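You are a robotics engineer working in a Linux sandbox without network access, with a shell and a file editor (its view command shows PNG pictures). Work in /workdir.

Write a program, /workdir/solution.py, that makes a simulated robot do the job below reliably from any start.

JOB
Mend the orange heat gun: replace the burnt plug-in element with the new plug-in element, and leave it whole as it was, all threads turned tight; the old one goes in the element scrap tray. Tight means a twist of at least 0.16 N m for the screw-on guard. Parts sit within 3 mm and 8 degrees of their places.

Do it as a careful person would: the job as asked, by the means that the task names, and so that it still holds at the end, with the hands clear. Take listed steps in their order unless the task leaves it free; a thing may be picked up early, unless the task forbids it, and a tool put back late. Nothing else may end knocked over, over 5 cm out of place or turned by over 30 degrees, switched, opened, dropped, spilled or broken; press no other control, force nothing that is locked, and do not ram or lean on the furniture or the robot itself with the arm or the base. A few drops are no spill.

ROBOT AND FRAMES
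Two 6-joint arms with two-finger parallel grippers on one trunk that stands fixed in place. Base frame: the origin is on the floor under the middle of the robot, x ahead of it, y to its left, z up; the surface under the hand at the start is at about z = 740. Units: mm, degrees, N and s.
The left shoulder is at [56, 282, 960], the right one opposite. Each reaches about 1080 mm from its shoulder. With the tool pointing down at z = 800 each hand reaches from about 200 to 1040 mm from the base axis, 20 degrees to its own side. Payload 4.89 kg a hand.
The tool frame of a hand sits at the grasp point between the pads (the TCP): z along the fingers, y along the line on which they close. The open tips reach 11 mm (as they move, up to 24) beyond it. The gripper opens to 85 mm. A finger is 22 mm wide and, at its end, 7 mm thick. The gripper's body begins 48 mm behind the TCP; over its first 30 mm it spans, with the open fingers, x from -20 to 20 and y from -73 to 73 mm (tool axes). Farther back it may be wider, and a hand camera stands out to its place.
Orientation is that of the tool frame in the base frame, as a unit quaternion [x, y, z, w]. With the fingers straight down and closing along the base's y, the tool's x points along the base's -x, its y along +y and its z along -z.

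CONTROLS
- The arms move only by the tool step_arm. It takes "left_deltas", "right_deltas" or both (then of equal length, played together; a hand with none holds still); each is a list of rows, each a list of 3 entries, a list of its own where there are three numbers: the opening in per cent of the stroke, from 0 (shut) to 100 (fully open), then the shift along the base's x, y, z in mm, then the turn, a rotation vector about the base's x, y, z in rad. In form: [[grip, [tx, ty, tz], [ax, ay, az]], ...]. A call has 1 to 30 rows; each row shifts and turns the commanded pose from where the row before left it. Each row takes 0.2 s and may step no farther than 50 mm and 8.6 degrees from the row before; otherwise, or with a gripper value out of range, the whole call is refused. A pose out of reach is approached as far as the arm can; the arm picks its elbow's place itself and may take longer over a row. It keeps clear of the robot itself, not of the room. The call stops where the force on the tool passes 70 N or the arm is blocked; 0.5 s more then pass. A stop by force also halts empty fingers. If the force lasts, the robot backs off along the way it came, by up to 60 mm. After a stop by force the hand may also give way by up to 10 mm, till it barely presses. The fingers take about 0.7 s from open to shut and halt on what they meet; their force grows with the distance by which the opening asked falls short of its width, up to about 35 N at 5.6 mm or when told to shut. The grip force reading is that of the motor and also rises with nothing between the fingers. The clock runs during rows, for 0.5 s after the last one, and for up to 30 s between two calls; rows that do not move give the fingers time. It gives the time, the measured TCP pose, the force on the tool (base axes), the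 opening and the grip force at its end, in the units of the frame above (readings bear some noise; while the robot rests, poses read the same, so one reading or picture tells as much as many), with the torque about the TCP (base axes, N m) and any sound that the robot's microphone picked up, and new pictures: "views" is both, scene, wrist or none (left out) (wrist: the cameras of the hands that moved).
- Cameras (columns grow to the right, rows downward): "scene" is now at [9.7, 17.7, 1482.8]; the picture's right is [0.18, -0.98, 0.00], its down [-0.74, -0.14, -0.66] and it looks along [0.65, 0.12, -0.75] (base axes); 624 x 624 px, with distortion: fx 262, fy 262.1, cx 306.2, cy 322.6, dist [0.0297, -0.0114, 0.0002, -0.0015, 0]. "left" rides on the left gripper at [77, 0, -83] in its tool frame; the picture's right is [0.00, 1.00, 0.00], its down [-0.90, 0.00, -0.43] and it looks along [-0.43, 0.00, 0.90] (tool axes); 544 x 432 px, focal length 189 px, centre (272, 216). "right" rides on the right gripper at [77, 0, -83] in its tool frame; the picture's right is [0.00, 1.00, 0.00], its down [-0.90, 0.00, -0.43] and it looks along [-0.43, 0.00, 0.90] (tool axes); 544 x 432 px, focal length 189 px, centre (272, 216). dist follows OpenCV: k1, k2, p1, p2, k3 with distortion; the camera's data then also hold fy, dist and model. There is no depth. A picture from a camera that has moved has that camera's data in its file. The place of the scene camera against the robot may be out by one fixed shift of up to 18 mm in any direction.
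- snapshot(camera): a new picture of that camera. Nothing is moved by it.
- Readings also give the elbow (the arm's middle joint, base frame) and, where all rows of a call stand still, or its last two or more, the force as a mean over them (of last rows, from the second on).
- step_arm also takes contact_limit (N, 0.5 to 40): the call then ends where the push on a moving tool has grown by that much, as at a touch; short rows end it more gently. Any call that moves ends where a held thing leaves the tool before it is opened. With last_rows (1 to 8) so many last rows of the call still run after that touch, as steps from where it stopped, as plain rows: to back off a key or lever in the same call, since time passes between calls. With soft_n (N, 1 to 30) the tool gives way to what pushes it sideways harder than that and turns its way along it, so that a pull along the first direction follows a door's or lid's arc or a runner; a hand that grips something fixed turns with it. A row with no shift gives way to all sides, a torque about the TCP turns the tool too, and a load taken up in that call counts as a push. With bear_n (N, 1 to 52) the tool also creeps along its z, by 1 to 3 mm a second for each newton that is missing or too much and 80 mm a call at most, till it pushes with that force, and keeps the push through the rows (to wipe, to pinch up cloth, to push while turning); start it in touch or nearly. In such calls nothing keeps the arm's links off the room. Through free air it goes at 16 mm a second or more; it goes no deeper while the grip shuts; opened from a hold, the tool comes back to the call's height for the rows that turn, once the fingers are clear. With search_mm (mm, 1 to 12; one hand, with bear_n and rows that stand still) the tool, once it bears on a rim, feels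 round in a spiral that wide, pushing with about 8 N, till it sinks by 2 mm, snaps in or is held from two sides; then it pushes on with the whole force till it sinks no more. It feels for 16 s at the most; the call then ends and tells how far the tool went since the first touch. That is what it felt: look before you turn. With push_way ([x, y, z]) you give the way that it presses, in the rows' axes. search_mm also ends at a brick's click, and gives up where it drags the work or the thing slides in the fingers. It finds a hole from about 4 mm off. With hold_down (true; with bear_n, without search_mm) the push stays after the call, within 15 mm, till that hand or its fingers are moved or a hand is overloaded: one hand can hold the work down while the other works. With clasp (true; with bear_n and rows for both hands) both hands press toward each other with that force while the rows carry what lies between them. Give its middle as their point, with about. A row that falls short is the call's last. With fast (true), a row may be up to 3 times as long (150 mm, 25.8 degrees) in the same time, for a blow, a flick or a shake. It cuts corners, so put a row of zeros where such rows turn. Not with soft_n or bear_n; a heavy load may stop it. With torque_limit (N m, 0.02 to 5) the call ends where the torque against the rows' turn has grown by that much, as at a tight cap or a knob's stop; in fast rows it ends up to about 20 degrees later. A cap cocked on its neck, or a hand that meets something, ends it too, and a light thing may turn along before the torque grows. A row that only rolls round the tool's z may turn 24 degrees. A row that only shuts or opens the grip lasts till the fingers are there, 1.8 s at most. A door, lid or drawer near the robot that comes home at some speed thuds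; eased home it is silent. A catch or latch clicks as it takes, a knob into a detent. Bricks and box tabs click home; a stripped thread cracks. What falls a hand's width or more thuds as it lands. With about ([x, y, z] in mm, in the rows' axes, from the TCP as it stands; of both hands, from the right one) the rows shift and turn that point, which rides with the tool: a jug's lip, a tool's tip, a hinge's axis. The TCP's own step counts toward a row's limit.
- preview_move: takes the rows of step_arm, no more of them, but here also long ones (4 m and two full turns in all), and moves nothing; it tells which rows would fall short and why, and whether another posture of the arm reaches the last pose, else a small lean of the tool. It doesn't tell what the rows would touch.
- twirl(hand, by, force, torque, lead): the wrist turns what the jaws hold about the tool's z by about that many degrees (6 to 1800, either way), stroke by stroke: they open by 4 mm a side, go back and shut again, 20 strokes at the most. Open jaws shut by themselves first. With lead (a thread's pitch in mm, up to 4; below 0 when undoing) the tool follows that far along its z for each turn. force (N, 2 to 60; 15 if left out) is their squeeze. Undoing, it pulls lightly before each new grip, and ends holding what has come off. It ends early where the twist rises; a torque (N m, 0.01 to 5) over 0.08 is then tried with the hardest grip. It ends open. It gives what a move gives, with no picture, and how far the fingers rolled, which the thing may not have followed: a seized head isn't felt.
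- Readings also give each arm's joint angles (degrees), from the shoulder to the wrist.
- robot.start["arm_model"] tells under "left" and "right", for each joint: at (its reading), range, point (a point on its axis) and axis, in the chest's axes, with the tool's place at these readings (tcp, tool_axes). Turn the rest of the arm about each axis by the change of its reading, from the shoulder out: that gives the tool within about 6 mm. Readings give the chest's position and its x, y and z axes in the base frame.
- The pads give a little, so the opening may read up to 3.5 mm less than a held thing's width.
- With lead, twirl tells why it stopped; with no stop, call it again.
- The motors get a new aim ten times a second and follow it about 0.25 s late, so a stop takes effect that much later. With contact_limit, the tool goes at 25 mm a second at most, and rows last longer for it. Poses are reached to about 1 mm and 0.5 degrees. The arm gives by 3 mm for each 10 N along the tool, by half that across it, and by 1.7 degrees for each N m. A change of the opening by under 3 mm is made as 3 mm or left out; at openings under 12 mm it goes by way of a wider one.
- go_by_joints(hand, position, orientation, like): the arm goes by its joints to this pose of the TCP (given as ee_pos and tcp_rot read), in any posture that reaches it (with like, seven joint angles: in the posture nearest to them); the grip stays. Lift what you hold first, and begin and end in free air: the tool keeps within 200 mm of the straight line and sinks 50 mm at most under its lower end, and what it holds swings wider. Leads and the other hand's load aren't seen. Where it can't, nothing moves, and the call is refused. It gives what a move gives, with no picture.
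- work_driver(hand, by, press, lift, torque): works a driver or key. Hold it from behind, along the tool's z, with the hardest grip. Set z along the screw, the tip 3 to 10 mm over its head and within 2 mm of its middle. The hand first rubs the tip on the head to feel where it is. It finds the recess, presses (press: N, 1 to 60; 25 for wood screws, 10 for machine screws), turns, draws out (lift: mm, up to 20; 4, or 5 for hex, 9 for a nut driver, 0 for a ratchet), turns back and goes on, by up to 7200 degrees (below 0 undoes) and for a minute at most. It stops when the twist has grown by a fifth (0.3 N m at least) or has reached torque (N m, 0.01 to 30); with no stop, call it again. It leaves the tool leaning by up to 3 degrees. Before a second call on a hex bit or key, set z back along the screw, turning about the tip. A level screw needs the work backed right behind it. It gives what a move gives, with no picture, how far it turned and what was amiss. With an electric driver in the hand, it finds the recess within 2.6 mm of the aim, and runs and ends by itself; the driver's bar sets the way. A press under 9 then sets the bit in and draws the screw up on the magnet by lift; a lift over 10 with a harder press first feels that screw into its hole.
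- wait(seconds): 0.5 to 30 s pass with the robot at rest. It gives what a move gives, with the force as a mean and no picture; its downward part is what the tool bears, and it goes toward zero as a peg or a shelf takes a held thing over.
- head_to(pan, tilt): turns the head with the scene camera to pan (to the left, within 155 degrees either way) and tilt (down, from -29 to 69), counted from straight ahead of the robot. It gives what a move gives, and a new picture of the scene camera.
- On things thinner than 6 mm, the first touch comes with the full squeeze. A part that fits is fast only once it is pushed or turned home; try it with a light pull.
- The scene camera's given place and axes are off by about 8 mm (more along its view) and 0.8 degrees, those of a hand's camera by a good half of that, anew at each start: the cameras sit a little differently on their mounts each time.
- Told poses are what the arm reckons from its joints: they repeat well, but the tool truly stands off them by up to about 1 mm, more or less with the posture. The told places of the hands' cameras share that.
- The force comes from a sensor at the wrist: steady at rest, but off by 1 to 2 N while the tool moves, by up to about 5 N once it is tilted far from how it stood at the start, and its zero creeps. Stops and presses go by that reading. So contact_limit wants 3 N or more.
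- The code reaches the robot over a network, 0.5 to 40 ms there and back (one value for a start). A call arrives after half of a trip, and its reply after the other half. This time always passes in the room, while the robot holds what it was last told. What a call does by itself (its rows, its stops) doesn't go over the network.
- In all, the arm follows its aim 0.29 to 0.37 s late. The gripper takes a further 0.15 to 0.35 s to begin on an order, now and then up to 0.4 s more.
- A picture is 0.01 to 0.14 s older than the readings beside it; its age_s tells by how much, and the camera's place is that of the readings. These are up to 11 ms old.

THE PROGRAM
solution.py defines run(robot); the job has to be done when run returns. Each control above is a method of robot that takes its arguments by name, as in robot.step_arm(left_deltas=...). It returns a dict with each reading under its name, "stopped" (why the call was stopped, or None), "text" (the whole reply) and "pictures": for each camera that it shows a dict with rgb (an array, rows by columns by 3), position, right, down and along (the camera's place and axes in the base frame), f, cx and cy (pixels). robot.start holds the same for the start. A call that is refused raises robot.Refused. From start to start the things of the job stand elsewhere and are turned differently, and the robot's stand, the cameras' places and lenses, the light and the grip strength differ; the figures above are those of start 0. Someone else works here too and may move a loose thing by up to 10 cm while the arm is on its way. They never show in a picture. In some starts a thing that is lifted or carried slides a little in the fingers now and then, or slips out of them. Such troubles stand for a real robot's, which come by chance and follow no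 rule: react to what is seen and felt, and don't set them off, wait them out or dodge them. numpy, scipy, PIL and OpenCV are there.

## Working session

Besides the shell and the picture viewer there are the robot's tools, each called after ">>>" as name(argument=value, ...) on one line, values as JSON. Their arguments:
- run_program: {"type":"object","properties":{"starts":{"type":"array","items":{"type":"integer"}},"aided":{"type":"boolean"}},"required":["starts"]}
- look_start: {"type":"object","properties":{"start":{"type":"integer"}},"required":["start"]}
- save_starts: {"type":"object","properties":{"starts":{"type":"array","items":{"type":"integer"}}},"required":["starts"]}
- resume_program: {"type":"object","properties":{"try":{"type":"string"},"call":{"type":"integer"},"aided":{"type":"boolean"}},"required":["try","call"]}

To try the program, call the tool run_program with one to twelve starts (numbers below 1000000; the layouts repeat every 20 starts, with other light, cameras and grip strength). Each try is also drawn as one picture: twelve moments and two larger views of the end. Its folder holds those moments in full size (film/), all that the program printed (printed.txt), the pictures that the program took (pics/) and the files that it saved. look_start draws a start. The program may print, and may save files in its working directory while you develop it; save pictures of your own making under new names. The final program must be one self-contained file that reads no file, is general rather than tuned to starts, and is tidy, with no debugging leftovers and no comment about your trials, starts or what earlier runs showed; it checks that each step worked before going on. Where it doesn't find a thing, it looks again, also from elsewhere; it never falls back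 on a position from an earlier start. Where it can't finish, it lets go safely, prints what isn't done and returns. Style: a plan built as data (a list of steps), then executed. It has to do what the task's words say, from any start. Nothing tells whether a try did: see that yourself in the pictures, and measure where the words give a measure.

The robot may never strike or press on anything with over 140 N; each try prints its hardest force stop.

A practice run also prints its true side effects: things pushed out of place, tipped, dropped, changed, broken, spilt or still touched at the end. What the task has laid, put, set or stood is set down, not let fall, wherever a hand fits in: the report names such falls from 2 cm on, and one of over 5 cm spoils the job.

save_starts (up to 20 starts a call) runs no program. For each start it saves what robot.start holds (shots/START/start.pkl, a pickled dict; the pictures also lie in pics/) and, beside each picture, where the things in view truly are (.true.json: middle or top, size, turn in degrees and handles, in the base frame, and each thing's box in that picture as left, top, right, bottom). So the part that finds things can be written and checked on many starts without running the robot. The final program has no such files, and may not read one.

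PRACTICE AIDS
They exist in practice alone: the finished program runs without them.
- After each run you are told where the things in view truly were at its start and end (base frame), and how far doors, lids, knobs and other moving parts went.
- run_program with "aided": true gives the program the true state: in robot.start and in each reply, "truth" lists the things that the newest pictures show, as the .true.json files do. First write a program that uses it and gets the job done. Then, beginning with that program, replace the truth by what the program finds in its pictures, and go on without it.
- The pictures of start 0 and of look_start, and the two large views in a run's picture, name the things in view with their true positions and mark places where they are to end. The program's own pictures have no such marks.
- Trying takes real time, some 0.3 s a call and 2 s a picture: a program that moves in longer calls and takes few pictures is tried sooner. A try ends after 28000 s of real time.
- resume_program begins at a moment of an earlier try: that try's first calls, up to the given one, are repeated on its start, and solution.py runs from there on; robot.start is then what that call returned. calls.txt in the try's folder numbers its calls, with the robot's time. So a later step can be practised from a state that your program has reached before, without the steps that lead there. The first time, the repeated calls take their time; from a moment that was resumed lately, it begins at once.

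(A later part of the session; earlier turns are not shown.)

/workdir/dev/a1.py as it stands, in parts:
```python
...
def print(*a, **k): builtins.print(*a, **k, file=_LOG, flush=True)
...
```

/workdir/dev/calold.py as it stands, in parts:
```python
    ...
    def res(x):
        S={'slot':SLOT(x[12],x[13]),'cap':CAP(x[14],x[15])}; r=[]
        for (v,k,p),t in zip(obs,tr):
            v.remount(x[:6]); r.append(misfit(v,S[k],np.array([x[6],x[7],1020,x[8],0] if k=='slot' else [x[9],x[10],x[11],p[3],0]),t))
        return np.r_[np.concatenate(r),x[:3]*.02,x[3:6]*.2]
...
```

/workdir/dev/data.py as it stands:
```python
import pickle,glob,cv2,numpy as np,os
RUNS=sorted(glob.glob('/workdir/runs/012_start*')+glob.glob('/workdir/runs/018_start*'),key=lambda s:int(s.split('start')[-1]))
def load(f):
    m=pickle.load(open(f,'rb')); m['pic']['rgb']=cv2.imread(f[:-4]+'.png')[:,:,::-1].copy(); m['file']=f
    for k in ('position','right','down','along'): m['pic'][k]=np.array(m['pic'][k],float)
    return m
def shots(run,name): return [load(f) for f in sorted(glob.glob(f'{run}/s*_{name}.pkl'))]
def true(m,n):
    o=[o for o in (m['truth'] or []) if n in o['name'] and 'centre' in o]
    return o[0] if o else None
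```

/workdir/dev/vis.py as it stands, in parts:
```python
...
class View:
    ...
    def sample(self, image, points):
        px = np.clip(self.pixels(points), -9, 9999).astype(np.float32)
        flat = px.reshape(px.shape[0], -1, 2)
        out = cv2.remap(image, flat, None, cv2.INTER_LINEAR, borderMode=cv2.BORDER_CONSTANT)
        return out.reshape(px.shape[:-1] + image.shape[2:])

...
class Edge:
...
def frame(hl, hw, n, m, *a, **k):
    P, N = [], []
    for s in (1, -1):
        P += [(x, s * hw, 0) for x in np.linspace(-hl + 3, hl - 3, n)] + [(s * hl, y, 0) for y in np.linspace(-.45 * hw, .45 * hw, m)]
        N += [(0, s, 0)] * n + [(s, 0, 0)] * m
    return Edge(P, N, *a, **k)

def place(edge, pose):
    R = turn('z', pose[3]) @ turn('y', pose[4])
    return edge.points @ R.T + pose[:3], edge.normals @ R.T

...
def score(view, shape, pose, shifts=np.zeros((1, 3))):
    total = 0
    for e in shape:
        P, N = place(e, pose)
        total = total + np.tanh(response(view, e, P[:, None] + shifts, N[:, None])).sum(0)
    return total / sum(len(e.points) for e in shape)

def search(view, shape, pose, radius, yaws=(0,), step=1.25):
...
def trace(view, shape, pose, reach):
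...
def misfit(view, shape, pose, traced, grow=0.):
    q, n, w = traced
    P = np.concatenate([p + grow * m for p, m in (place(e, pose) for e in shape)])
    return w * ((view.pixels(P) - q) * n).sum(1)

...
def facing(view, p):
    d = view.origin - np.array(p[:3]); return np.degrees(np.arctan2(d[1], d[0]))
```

```bash
cd /workdir; cat > dev/shapes_t.py <<'E'
import sys; sys.path.insert(0,'/workdir/dev')
from data import *; from vis import *; from rect import top
np.set_printoptions(suppress=True,linewidth=200,precision=2)
mounts=pickle.load(open('/workdir/dev/mounts.pkl','rb'))
SH={
'slot':([frame(25.8,1.3,14,3,RISE,contrast=15,gap=1.), frame(28.3,3.6,14,5,FALL,contrast=15,gap=1.)],0),
'cap':([arc(14.6,0,95,265,24,FALL,contrast=20),arc(14.6,-6.5,-80,80,20,FALL,contrast=20)],-2.5),
'rim':([arc(17.3,0,0,360,60,RIDGE,contrast=8,gap=1.6)],0),
'guard':([arc(19.3,0,0,360,48,RISE,contrast=6),arc(25.6,-3,100,260,20,RISE,'green',contrast=6)],0),
'socket':([arc(11,-10,110,250,20,FALL,'yellow',contrast=8),arc(11,-2,-70,70,20,FALL,'yellow',contrast=8)],0),
}
tests=[('nozzle_on','nozzle','slot'),('nozzle_far','nozzle','slot'),('nozzle_near','nozzle','slot'),('nozzle_over','nozzle','slot'),('tube_on','tube','rim'),('sleeve_on','tube','rim'),('tube_far','tube','rim'),('tube_near','tube','rim'),('tube_over','tube','rim'),
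 ('burnt_on','burnt','cap'),('new_near','new','cap'),('new_over','new','cap'),('new_on','new','cap'),('socket','body','socket'),('guard_far','guard','guard'),('guard_near','guard','guard'),('guard_over','guard','guard')]
rows=[]
for name,part,k in tests:
    if len(sys.argv)>1 and k not in sys.argv[1:]: continue
    E=[];row=[]
    for run in RUNS:
        im=np.zeros((160,160,3),np.uint8)
        for m in shots(run,name)[:2]:
            o=true(m,part)
            if not o: continue
            c=np.array([*o['centre'][:2],o['foot_top_z'][1]+SH[k][1]])
            if part=='body': c[1]-=65
            v=View(m['pic'],mounts[run]); sh=SH[k][0]
            p0=np.array([*c,o['yaw'] if k=='slot' else facing(v,c),0])
            sc,p=search(v,sh,p0,25)
            p,q=fit(v,sh,p,[0,1,3] if k=='slot' else [0,1])
            tr=trace(v,sh,p,1.4); s=least_squares(lambda d:misfit(v,sh,p+[d[0],d[1],0,0,0],tr,d[2]),np.zeros(3),loss='cauchy',f_scale=.4)
            E.append([*(p[:2]-c[:2]),sc,score(v,sh,p)[0],q,s.x[2]])
            pic=dict(m['pic'],position=v.origin,right=v.axes[0],down=v.axes[1],along=v.axes[2])
            im=top(pic,c,c[2],32,2.5,0)
            for e in sh:
                for P in place(e,p)[0]:
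                    P=v.origin+(P-v.origin)*(c[2]-v.origin[2])/(P[2]-v.origin[2])
                    im[int(np.clip((c[0]+32-P[0])*2.5+.5,0,159)),int(np.clip((c[1]+32-P[1])*2.5+.5,0,159))]=(0,0,255)
        row.append(im)
    rows.append(np.hstack(row)); E=np.array(E)
    print(f'{name:12s}',len(E),'med',np.median(E,0),'min',E[:,2:5].min(0),'maxerr',np.abs(E[:,:2]).max(0),'sd grow',E[:,5].std().round(2))
cv2.imwrite('/workdir/pics/m1.png',np.vstack(rows[:9]))
if len(rows)>9: cv2.imwrite('/workdir/pics/m2.png',np.vstack(rows[9:]))
E
time python3 dev/shapes_t.py
```

```text
nozzle_on    23 med [-0.19  0.01  0.86  0.88  0.9  -0.06] min [0.71 0.74 0.83] maxerr [2.39 1.56] sd grow 0.08
nozzle_far   11 med [-0.74 -0.03  0.89  0.91  1.   -0.  ] min [0.72 0.76 0.79] maxerr [1.96 1.3 ] sd grow 0.05
nozzle_near  12 med [ 0.29  0.57  0.94  0.96  1.   -0.13] min [0.56 0.56 0.58] maxerr [11.09 13.26] sd grow 0.04
nozzle_over  11 med [-0.14  0.58  0.7   0.67  0.53 -0.08] min [0.5  0.51 0.43] maxerr [1.87 3.96] sd grow 0.08
tube_on      23 med [ 0.41  0.23  0.73  0.47  0.48 -0.68] min [0.39 0.12 0.4 ] maxerr [4.88 2.01] sd grow 0.12
sleeve_on    22 med [ 0.52  0.45  0.77  0.49  0.5  -0.67] min [0.33 0.23 0.4 ] maxerr [2.6 2.2] sd grow 0.07
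tube_far     11 med [ 0.16  0.57  0.82  0.71  0.6  -0.68] min [0.7  0.65 0.55] maxerr [2.22 2.36] sd grow 0.03
tube_near    11 med [ 0.33  0.34  0.8   0.52  0.52 -0.69] min [0.4  0.24 0.47] maxerr [2.34 2.07] sd grow 0.08
tube_over    11 med [ 0.47 -0.08  0.69  0.51  0.47 -0.65] min [0.41 0.12 0.4 ] maxerr [3.15 2.36] sd grow 0.17
burnt_on     11 med [ 0.    0.23  0.95  0.96  0.91 -0.12] min [0.92 0.92 0.82] maxerr [1.9  1.45] sd grow 0.13
new_near     11 med [-0.41  0.27  1.    1.    0.98 -0.03] min [1.   1.   0.93] maxerr [1.87 1.51] sd grow 0.1
new_over     11 med [0.11 0.03 0.96 0.94 0.59 0.03] min [0.89 0.91 0.52] maxerr [1.44 1.95] sd grow 0.1
new_on       11 med [-0.22 -0.05  1.    1.    1.    0.14] min [1.   1.   0.93] maxerr [2.17 1.86] sd grow 0.14
socket       11 med [-0.54 -0.87  0.92  0.93  0.93  0.16] min [0.82 0.82 0.75] maxerr [2.46 2.33] sd grow 0.14
guard_far    11 med [ 0.77 -1.1   0.95  0.79  0.56 -1.04] min [0.92 0.76 0.44] maxerr [3.32 2.19] sd grow 0.25
guard_near   11 med [ 0.34 -0.81  0.94  0.81  0.54 -1.01] min [0.92 0.75 0.41] maxerr [2.82 2.02] sd grow 0.2
guard_over   11 med [ 0.76  0.08  0.65  0.52  0.31 -0.77] min [0.56 0.39 0.22] maxerr [3.41 3.04] sd grow 0.49
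real	0m7.946s
user	0m7.689s
sys	0m0.420s
```

View /workdir/pics/m2.png

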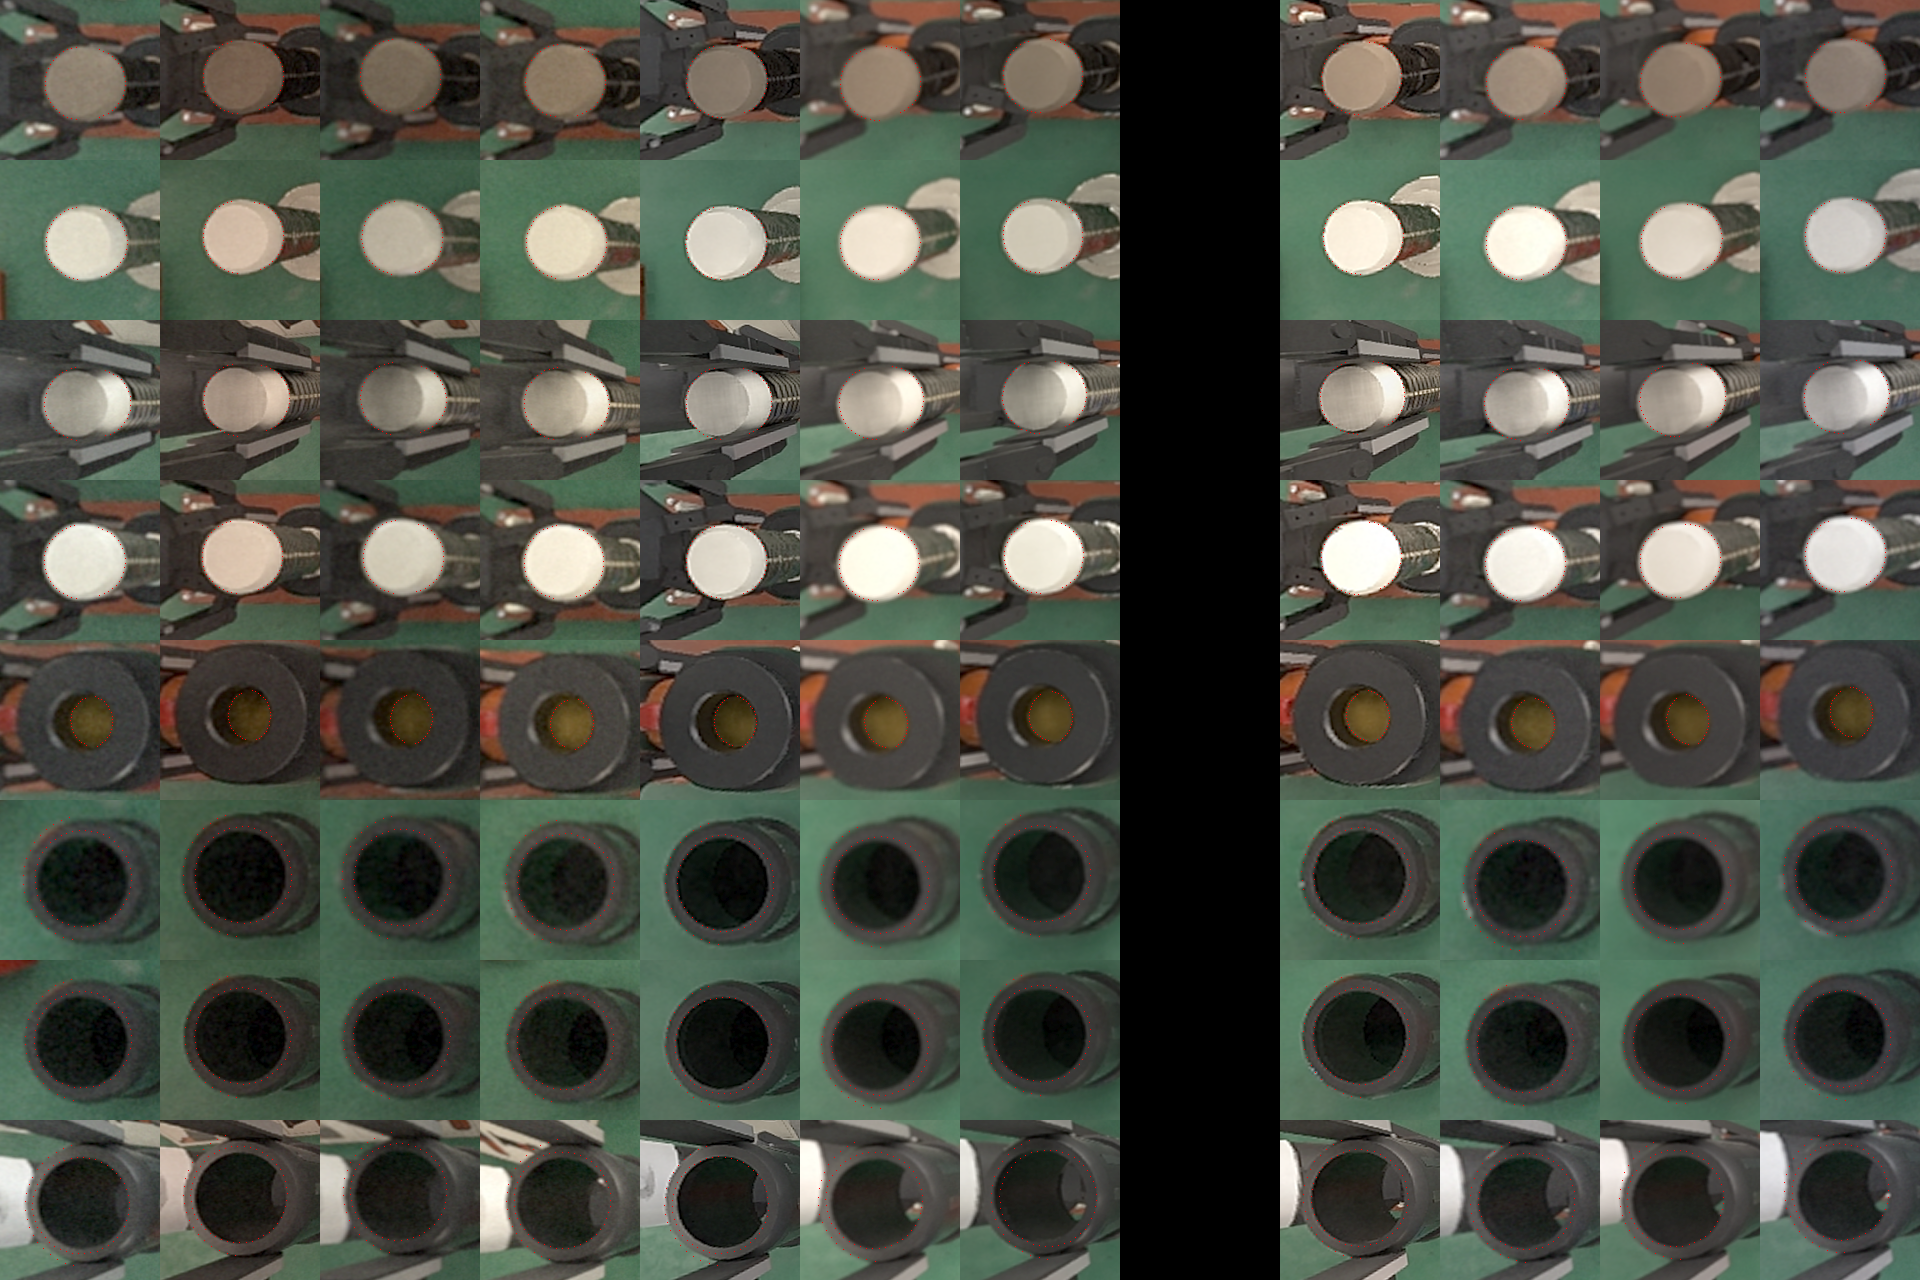

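```bash
cd /workdir; sed -i 's/\[x\[6\],x\[7\],1020,x\[8\],0\]/[x[6],x[7],1020+x[11]-833,x[8],0]/; s/\[x\[9\],x\[10\],x\[11\],p\[3\],0\]/[x[9],x[10],833,p[3],0]/' dev/calold.py; python3 dev/calold.py | cut -c1-170
cat > dev/dims.py <<'E'
import sys; sys.path.insert(0,'/workdir/dev')
from data import *; from vis import *
np.set_printoptions(suppress=True,linewidth=200,precision=2)
mounts=pickle.load(open('/workdir/dev/mounts.pkl','rb'))
MK={
'rim':(lambda d:[arc(d[0],0,0,360,60,RIDGE,contrast=8,gap=1.6)],[17.]),
'guard':(lambda d:[arc(d[0],0,0,360,48,RISE,contrast=6),arc(d[1],d[2],100,260,20,RISE,'green',contrast=6)],[18.7,25.3,-3]),
'cap':(lambda d:[arc(d[0],0,95,265,24,FALL,contrast=20),arc(d[1],d[2],-80,80,20,FALL,contrast=20)],[14.6,14.6,-6.5]),
'slot':(lambda d:[frame(d[0],d[1],14,3,RISE,contrast=15,gap=1.), frame(d[2],d[3],14,5,FALL,contrast=15,gap=1.)],[25.8,1.3,28.3,3.6]),
}
for k,part,names,dz in (('rim','tube',('tube_far','tube_near','tube_gripped'),0),('guard','guard',('guard_far','guard_near','guard_gripped'),0),('cap','new',('new_far','new_near','new_gripped'),0),('slot','nozzle',('nozzle_far','nozzle_near','nozzle_gripped'),2.5)):
    mk,d0=MK[k]; E=[]
    for run in RUNS:
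        obs=[]
        for n in names:
            for m in shots(run,n)[-1:]:
                o=true(m,part)
                if not o or o['foot_top_z'][0]>750: continue
                c=np.array([*o['centre'][:2],o['foot_top_z'][1]+dz]); v=View(m['pic'],mounts[run])
                sc,p=search(v,mk(d0),np.array([*c,o['yaw'] if k=='slot' else facing(v,c),0]),8)
                p,q=fit(v,mk(d0),p,[0,1,2,3] if k=='slot' else [0,1,2]); obs.append((v,p,trace(v,mk(d0),p,1.6),c))
        if len(obs)<3 or np.ptp([o[3] for o in obs],axis=0).max()>3: continue
        c=obs[-1][3]
        def res(x): return np.concatenate([misfit(v,mk(x[4:]),np.r_[c+x[:3]+[x[3]*(i==2),0,0],p[3:]],t) for i,(v,p,t,_) in enumerate(obs)])
        x=least_squares(res,np.r_[0,0,0,0,d0]).x; s=least_squares(res,x,loss='cauchy',f_scale=.4); E.append([*s.x,np.median(abs(s.fun))])
    E=np.array(E); print(k,len(E),'med',np.median(E,0),'sd',E.std(0))
E
python3 dev/dims.py
```

```text
_start1 15 mount [-2.01 -2.93  2.16 -0.09  0.09 -0.4 ] slot [-0.93 -0.82 -0.13] cap [-1.08 -1.01  2.32] dims [25.81  1.26 14.72  6.44] mad 0.13
_start2 15 mount [-4.87  0.19  8.2   0.3  -0.17 -0.22] slot [ 1.44  0.54 -0.05] cap [1.5  0.34 2.82] dims [25.75  1.39 14.6   6.21] mad 0.12
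_start3 15 mount [ 3.2  -1.14 -1.66 -0.1  -0.08 -0.32] slot [ 1.31  0.95 -0.25] cap [1.07 0.86 2.65] dims [25.7   1.24 14.88  5.77] mad 0.11
_start4 15 mount [ 3.02  3.09  9.42 -0.14  0.08 -0.11] slot [-1.02 -0.77 -0.1 ] cap [-0.84 -1.05  2.54] dims [25.79  1.24 14.64  6.86] mad 0.1
_start5 15 mount [ 2.18 -0.7   4.6   0.24 -0.13 -0.16] slot [-0.83 -0.51 -0.06] cap [-0.98 -0.7   2.98] dims [25.86  1.24 14.64  5.57] mad 0.12
_start6 15 mount [-3.69  3.97  3.75 -0.34 -0.41 -0.21] slot [-1.58  1.38  0.06] cap [-1.21  1.44  2.31] dims [25.56  1.32 14.46  7.57] mad 0.15
_start7 14 mount [ 0.17  6.58 -3.54  0.04  0.25 -0.51] slot [ 1.55  0.31 -0.48] cap [ 1.84 -0.19  1.56] dims [25.91  1.28 14.61  6.75] mad 0.12
_start8 13 mount [ 0.14  1.83 -2.84  0.08  0.28  0.27] slot [-0.12  0.83  0.12] cap [-0.31  0.94  2.96] dims [25.75  1.39 14.71  6.03] mad 0.14
_start9 14 mount [-1.06  3.78 -0.32  0.26 -0.15  0.38] slot [ 1.29  0.82 -0.34] cap [1.28 0.4  2.38] dims [25.9   1.32 14.45  6.65] mad 0.15
start10 13 mount [-0.63  3.05 -9.11  0.38 -0.09 -0.13] slot [-1.15 -0.79 -0.12] cap [-1.16 -0.46  2.75] dims [25.83  1.34 14.52  7.16] mad 0.1
start11 15 mount [-7.04 -2.71  2.39  0.37 -0.57  0.08] slot [-0.33  1.04 -0.  ] cap [-0.26  0.93  2.1 ] dims [25.87  1.34 14.49  7.09] mad 0.13
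start12 13 mount [-5.11  0.6  -5.59 -0.5   0.11 -0.52] slot [ 1.81 -0.32 -0.06] cap [ 1.69 -0.28  3.2 ] dims [25.56  1.23 14.8   6.29] mad 0.12
rim 11 med [-0.03  0.24  2.25  0.04 16.55  0.15] sd [1.65 0.95 0.56 0.72 0.12 0.04]
guard 11 med [-0.56  0.3   2.67 -0.23 18.13 23.77 -1.37  0.15] sd [2.08 0.89 0.65 1.   0.14 0.34 0.41 0.03]
cap 11 med [-0.86 -0.41  1.46 -0.33 14.1  14.55 -6.77  0.2 ] sd [1.49 0.84 0.28 0.83 0.21 0.16 0.41 0.02]
slot 8 med [ 0.38  0.02  0.27 -0.56 25.74  1.3  28.34  3.41  0.16] sd [  1.96   1.63   2.06 823.11   0.26   0.11   0.3    0.12   0.06]
```

```bash
cd /workdir; sed -i 's/1020+x\[11\]-833,x\[8\]/1020,x[8]/; s/\[x\[9\],x\[10\],833,p\[3\],0\]/[x[9],x[10],x[11],p[3],0]/' dev/calold.py; python3 dev/calold.py >/dev/null
cat > dev/col.py <<'E'
import sys; sys.path.insert(0,'/workdir/dev')
from data import *; from vis import *; from rect import top
mounts=pickle.load(open('/workdir/dev/mounts.pkl','rb'))
rows=[[],[],[]]
for run in RUNS:
    g=np.array(true(shots(run,'nozzle_on')[0],'nozzle')['centre'][:2]).round(-1)
    m=shots(run,'survey')[0]; v=View(m['pic'],mounts[run])
    pic=dict(m['pic'],position=v.origin,right=v.axes[0],down=v.axes[1],along=v.axes[2])
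    t=[o for o in m['truth'] if 'tray' in o['name'] and 'centre' in o][0]
    def hs(P):
        c=v.sample(v.rgb,np.array(P,float).reshape(1,-1,3))/255; h=cv2.cvtColor(c,cv2.COLOR_RGB2HSV)[0]; h[:,0]=(h[:,0]+180)%360-180
        return np.median(h,0).round(2).tolist()
    print(run[-7:],'orange',hs([[g[0]-30,g[1]-18,z] for z in range(790,825,5)]),'plate',hs([[g[0]-42,g[1]+y,748] for y in range(50,140,10)]),'tray',hs([np.array(t['centre'])+[x,y,-13] for x in (-20,0,20) for y in (-20,0,20)]),'table',hs([[g[0]-x,g[1]+30,740] for x in range(100,200,10)]))
    if len(rows[0])<4:
        m=shots(run,'cal')[3]; v=View(m['pic'],mounts[run]); pic=dict(m['pic'],position=v.origin,right=v.axes[0],down=v.axes[1],along=v.axes[2])
        rows[0].append(top(pic,g+(0,60),748,150,1.6,50))
        m=shots(run,'cal')[1]; v=View(m['pic'],mounts[run]); pic=dict(m['pic'],position=v.origin,right=v.axes[0],down=v.axes[1],along=v.axes[2])
        rows[1].append(top(pic,g+(0,60),748,150,1.6,50))
        m=shots(run,'survey')[0]; v=View(m['pic'],mounts[run]); pic=dict(m['pic'],position=v.origin,right=v.axes[0],down=v.axes[1],along=v.axes[2])
        rows[2].append(top(pic,g+(-50,-100),740,400,.6,100))
cv2.imwrite('/workdir/pics/m1.png',np.vstack([np.hstack([cv2.resize(i,(480,480)) for i in r]) for r in rows]))
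E
python3 dev/col.py | sed 's/000000[0-9]*//g; s/99999[0-9]*//g'
```

```text
_start1 orange [19.450000762939453, 0.82, 0.58] plate [13.9399995803833, 0.6600000262260437, 0.31] tray [1.350000023841858, 0.7900000214576721, 0.6600000262260437] table [140.6199951171875, 0.36000001430511475, 0.28]
_start2 orange [17.219999313354492, 0.7900000214576721, 0.47] plate [13.619999885559082, 0.7300000190734863, 0.34] tray [2.55, 0.81, 0.7200000286102295] table [122.66999816894531, 0.31, 0.31]
_start3 orange [19.049999237060547, 0.8500000238418579, 0.50] plate [13.989999771118164, 0.74, 0.25] tray [2.5, 0.8, 0.5] table [137.27000427246094, 0.40, 0.23]
_start4 orange [19.40999984741211, 0.81, 0.56] plate [14.489999771118164, 0.7200000286102295, 0.33000001311302185] tray [3.31, 0.75, 0.82] table [131.5, 0.37, 0.37]
_start5 orange [19.489999771118164, 0.7900000214576721, 0.46] plate [14.09000015258789, 0.68, 0.27000001072883606] tray [1.0700000524520874, 0.77, 0.64] table [143.33999633789062, 0.4, 0.31]
_start6 orange [18.969999313354492, 0.83, 0.6700000166893005] plate [13.779999732971191, 0.68, 0.4] tray [2.180000066757202, 0.77, 0.94] table [135.19000244140625, 0.37, 0.44]
_start7 orange [19.06999969482422, 0.81, 0.56] plate [14.670000076293945, 0.6, 0.3] tray [2.34, 0.7200000286102295, 0.6600000262260437] table [141.7100067138672, 0.40, 0.33000001311302185]
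_start8 orange [19.290000915527344, 0.81, 0.57] plate [13.770000457763672, 0.6, 0.3] tray [0.33000001311302185, 0.74, 0.6700000166893005] table [145.3000030517578, 0.37, 0.34]
_start9 orange [17.989999771118164, 0.76, 0.52] plate [13.78, 0.6, 0.31] tray [2.25, 0.75, 0.7900000214576721] table [136.00999450683594, 0.37, 0.36000001430511475]
start10 orange [20.1299991607666, 0.81, 0.52] plate [13.100000381469727, 0.6700000166893005, 0.31] tray [1.8, 0.6700000166893005, 0.8] table [143.07000732421875, 0.37, 0.40]
start11 orange [19.219999313354492, 0.81, 0.5] plate [13.25, 0.70, 0.28] tray [1.75, 0.77, 0.81] table [139.27000427246094, 0.37, 0.36000001430511475]
start12 orange [18.190000534057617, 0.77, 0.57] plate [10.470000267028809, 0.62, 0.31] tray [-0.63, 0.68, 0.70] table [152.1699981689453, 0.4, 0.34]
```

View /workdir/pics/m1.png

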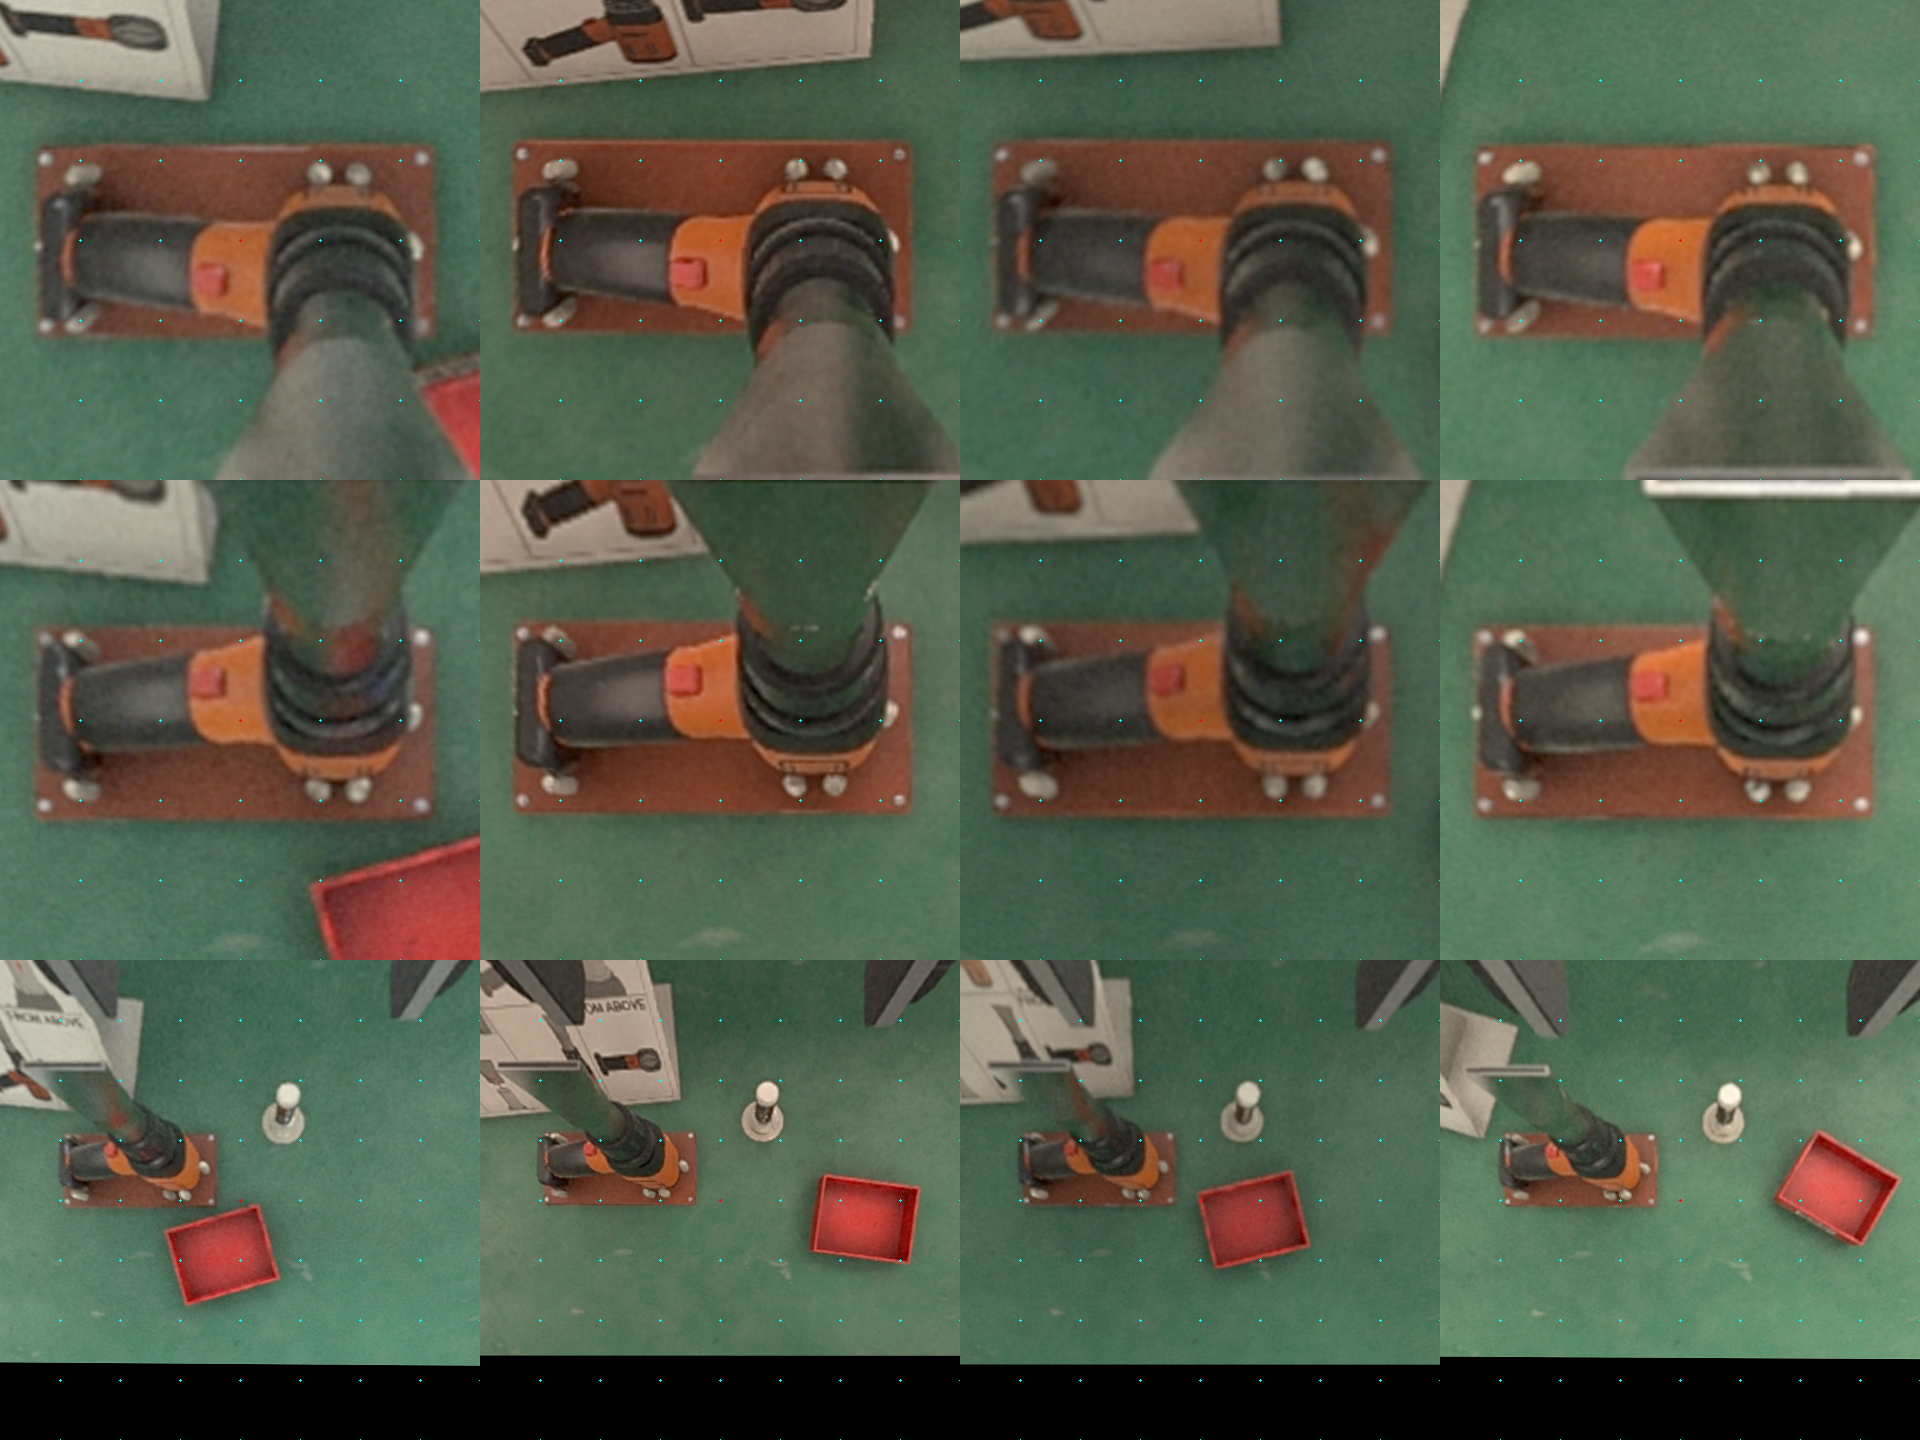

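```bash
cd /workdir; cat > dev/rough.py <<'E'
import sys; sys.path.insert(0,'/workdir/dev')
from data import *; from vis import *
import json,time
np.set_printoptions(suppress=True,linewidth=200,precision=2)
def classes(v):
    h,s,val=cv2.split(cv2.cvtColor(cv2.GaussianBlur(v.rgb,(0,0),.6)/255,cv2.COLOR_RGB2HSV))
    h=(h+90)%360-90
    green=(h>85)&(h<185)&(s>.17)&(val>.06)
    level=np.median(val[green]) if green.sum()>500 else .3
    m={'bench':green,'red':(h>-15)&(h<7.5)&(s>.45)&(val>.12),'rust':(h>=7.5)&(h<32)&(s>.4),'orange':(h>13)&(h<32)&(s>.6)&(val>.9*level),
       'white':(s<.3)&(val>1.35*level),'dark':(val<.75*level)&~((s>.5)&(val>.1))}
    v.layers.update({k:2*a.astype(np.float32)-1 for k,a in m.items()})
FILL=(0,1,0)
def spots(pts,layer,sign=1): return Edge(pts,np.zeros((len(pts),3)),(0,sign,0),layer,contrast=.3)
def ring(r,z,a0,a1,n): return [(r*np.cos(t),r*np.sin(t),z) for t in np.radians(np.linspace(a0,a1,n))]
GUN=[spots([(0,y,z) for y in (-14,0,14) for z in (45,60,75)]+[(0,45,70),(0,45,85),(0,58,75)],'orange'),
     spots([(0,y,z) for y in (-12,12) for z in (120,135,150)]+[(0,y,45) for y in (115,130,145)],'dark'),
     spots([(-51,y,8) for y in range(-50,180,22)],'rust'),
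     spots([(-72,y,0) for y in range(-50,180,32)]+[(x,y,0) for x in (-50,-20) for y in (-76,202)],'rust',-1)]
SPARE=[spots(ring(7,91,0,270,4)+[(0,0,91)],'white'),spots(ring(25,5,-90,90,6),'white'),spots(ring(46,0,-100,100,7),'bench'),spots([(0,s*25,z) for s in(-1,1) for z in (75,92)],'white',-1),spots([(0,0,62)],'white',-1)]
def rect_pts(a,b,z): return [(x,s*b,z) for s in (-1,1) for x in np.linspace(-a,a,5)]+[(s*a,y,z) for s in (-1,1) for y in np.linspace(-b,b,5)[1:-1]]
TRAY=[spots(rect_pts(69,54,33),'red'),spots(rect_pts(30,25,33),'red'),spots(rect_pts(83,68,28),'red',-1)]
def rough(v,shape,c,radius,yaws,step):
    sc,p=search(v,shape,np.array([*c,740,0,0.]),radius,yaws,step)
    a=np.arange(-2*step,2*step+.1,step/3); sh=np.array([(x,y,0) for x in a for y in a]); s=score(v,shape,p,sh)
    return s.max(),p[:2]+sh[s>s.max()-.04].mean(0)[:2],p[3]
if __name__=='__main__':
  mounts=pickle.load(open('/workdir/dev/mounts.pkl','rb'))
  for i in range(20):
    s=pickle.load(open(f'/workdir/shots/{i}/start.pkl','rb')); th={}
    for f in glob.glob(f'/workdir/shots/{i}/pics/*.true.json'):
        for o in json.load(open(f))['things']:
            if 'centre' in o: th[o['name']]=np.array(o['centre'][:2])
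    out=[]; t=time.time()
    for cam in ('scene','left','right'):
        v=View(s['pictures'][cam]); classes(v)
        sc,p,yaw=rough(v,GUN,(650,100),450,range(-30,31,15),8); out.append(f"{cam} {sc:.2f} {(p-th['screw-on guard']).round()} {yaw}")
    print(i,*out,round(time.time()-t,1))
  for run in RUNS:
    m=shots(run,'survey')[0]; v=View(m['pic']); classes(v); g=np.array(true(m,'guard')['centre'][:2]); out=[]
    sc,p,yaw=rough(v,GUN,g,400,range(-30,31,15),8); out.append(f'gun {sc:.2f} {(p-g).round()} {yaw}')
    sc,p,yaw=rough(v,SPARE,g,400,[180],4); out.append(f'new {sc:.2f} {(p-g-(80,-170)).round()}')
    sc,p,yaw=rough(v,TRAY,g,450,range(0,180,12),7); out.append(f"tray {sc:.2f} {(p-true(m,'tray')['centre'][:2]).round()}")
    print(run[-7:],*out)
E
time python3 dev/rough.py; ls runs/018_start5/pics | head; cat runs/018_start5/calls.txt | head -5
```

```text
0 scene 0.90 [ -8. -23.] 0.0 left 0.68 [-27.   9.] -15.0 right 0.67 [  0. -21.] 0.0 0.5
1 scene 0.95 [-26.  17.] 0.0 left 0.73 [-9. 19.] 0.0 right 0.79 [-5. -2.] 0.0 0.5
2 scene 0.96 [ 8. 13.] 0.0 left 0.69 [-33.  -3.] -15.0 right 0.80 [  0. -21.] 0.0 0.5
3 scene 0.96 [-3.  5.] 0.0 left 0.72 [-7. 12.] 0.0 right 0.80 [-5.  1.] 0.0 0.5
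4 scene 0.81 [ 1. -2.] 0.0 left 0.71 [-15.   7.] 0.0 right 0.75 [ -2. -22.] 0.0 0.5
5 scene 0.91 [-16.   1.] 0.0 left 0.70 [-24.   1.] -15.0 right 0.72 [ -9. -12.] 0.0 0.4
6 scene 0.91 [9. 7.] 0.0 left 0.70 [-30.   6.] -15.0 right 0.75 [ -9. -10.] 0.0 0.6
7 scene 0.86 [18. -0.] 0.0 left 0.63 [-1.  1.] 0.0 right 0.77 [-14.   3.] 0.0 0.4
8 scene 1.00 [25.  7.] 0.0 left 0.73 [-9.  5.] 0.0 right 0.72 [ -5. -10.] 0.0 0.5
9 scene 0.85 [3. 9.] 0.0 left 0.69 [-30.  -2.] -15.0 right 0.77 [-9.  3.] 0.0 0.5
10 scene 0.83 [-29. -16.] 0.0 left 0.72 [-29.   4.] -15.0 right 0.72 [-15. -19.] 0.0 0.4
11 scene 0.91 [11. 22.] 0.0 left 0.76 [-4.  2.] 0.0 right 0.70 [ -7. -11.] 0.0 0.4
12 scene 0.99 [-7. -5.] 0.0 left 0.73 [-11.  20.] 0.0 right 0.67 [ -1. -14.] 0.0 0.5
13 scene 0.97 [8. 1.] 0.0 left 0.73 [-11.   9.] 0.0 right 0.73 [-13. -15.] 0.0 0.5
14 scene 0.98 [13. 21.] 0.0 left 0.71 [-25.   8.] -15.0 right 0.73 [-13. -21.] 0.0 0.5
15 scene 0.99 [21.  8.] 0.0 left 0.72 [-23.  -9.] -15.0 right 0.69 [ -8. -17.] 0.0 0.4
16 scene 0.95 [-5. -2.] 0.0 left 0.73 [-8.  7.] 0.0 right 0.76 [ 3. -6.] 0.0 0.4
17 scene 0.99 [8. 4.] 0.0 left 0.72 [-22.   9.] -15.0 right 0.86 [-7.  7.] 0.0 0.4
18 scene 0.91 [-22.   2.] 0.0 left 0.72 [-12.   8.] 0.0 right 0.74 [-17.  -6.] 0.0 0.4
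19 scene 0.86 [ 3. 11.] 0.0 left 0.75 [-8. 15.] 0.0 right 0.71 [ -8. -26.] 0.0 0.5
_start1 gun 0.63 [-30.   9.] -15.0 new 1.00 [-1.  5.] tray 1.00 [1. 1.]
_start2 gun 0.55 [-9. 13.] 0.0 new 0.82 [-5.  8.] tray 1.00 [-3. -2.]
_start3 gun 0.55 [ -1. -15.] 0.0 new 1.00 [-0.  0.] tray 0.99 [ 5. -4.]
_start4 gun 0.59 [-10.  12.] 0.0 new 1.00 [-8. -1.] tray 1.00 [-5. -8.]
_start5 gun 0.59 [-9.  8.] 0.0 new 1.00 [-7. -2.] tray 1.00 [-4. -7.]
_start6 gun 0.54 [-10. -12.] 0.0 new 1.00 [-8.  3.] tray 0.96 [-5.  2.]
_start7 gun 0.58 [ -9. -14.] 0.0 new 0.91 [ 3. -1.] tray 0.95 [-2.  4.]
_start8 gun 0.59 [-32.   9.] -15.0 new 1.00 [-8.  7.] tray 1.00 [-2.  6.]
_start9 gun 0.59 [-8. 16.] 0.0 new 1.00 [-9.  2.] tray 1.00 [-5.  2.]
start10 gun 0.62 [-12. -23.] 0.0 new 1.00 [-11.   3.] tray 1.00 [-7.  4.]
start11 gun 0.59 [-32.  11.] -15.0 new 1.00 [-5.  5.] tray 1.00 [-3.  2.]
start12 gun 0.62 [-26.   8.] -15.0 new 0.99 [0. 5.] tray 0.96 [9. 6.]
000_left.json
000_left.png
000_right.json
000_right.png
000_scene.json
000_scene.png
004_right.json
004_right.png
006_right.json
006_right.png
1 3.1 s step_arm
2 5.1 s step_arm
3 5.1 s snapshot
4 8.4 s step_arm
5 8.4 s snapshot
real	0m20.476s
user	0m15.568s
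sys	0m4.870s
```

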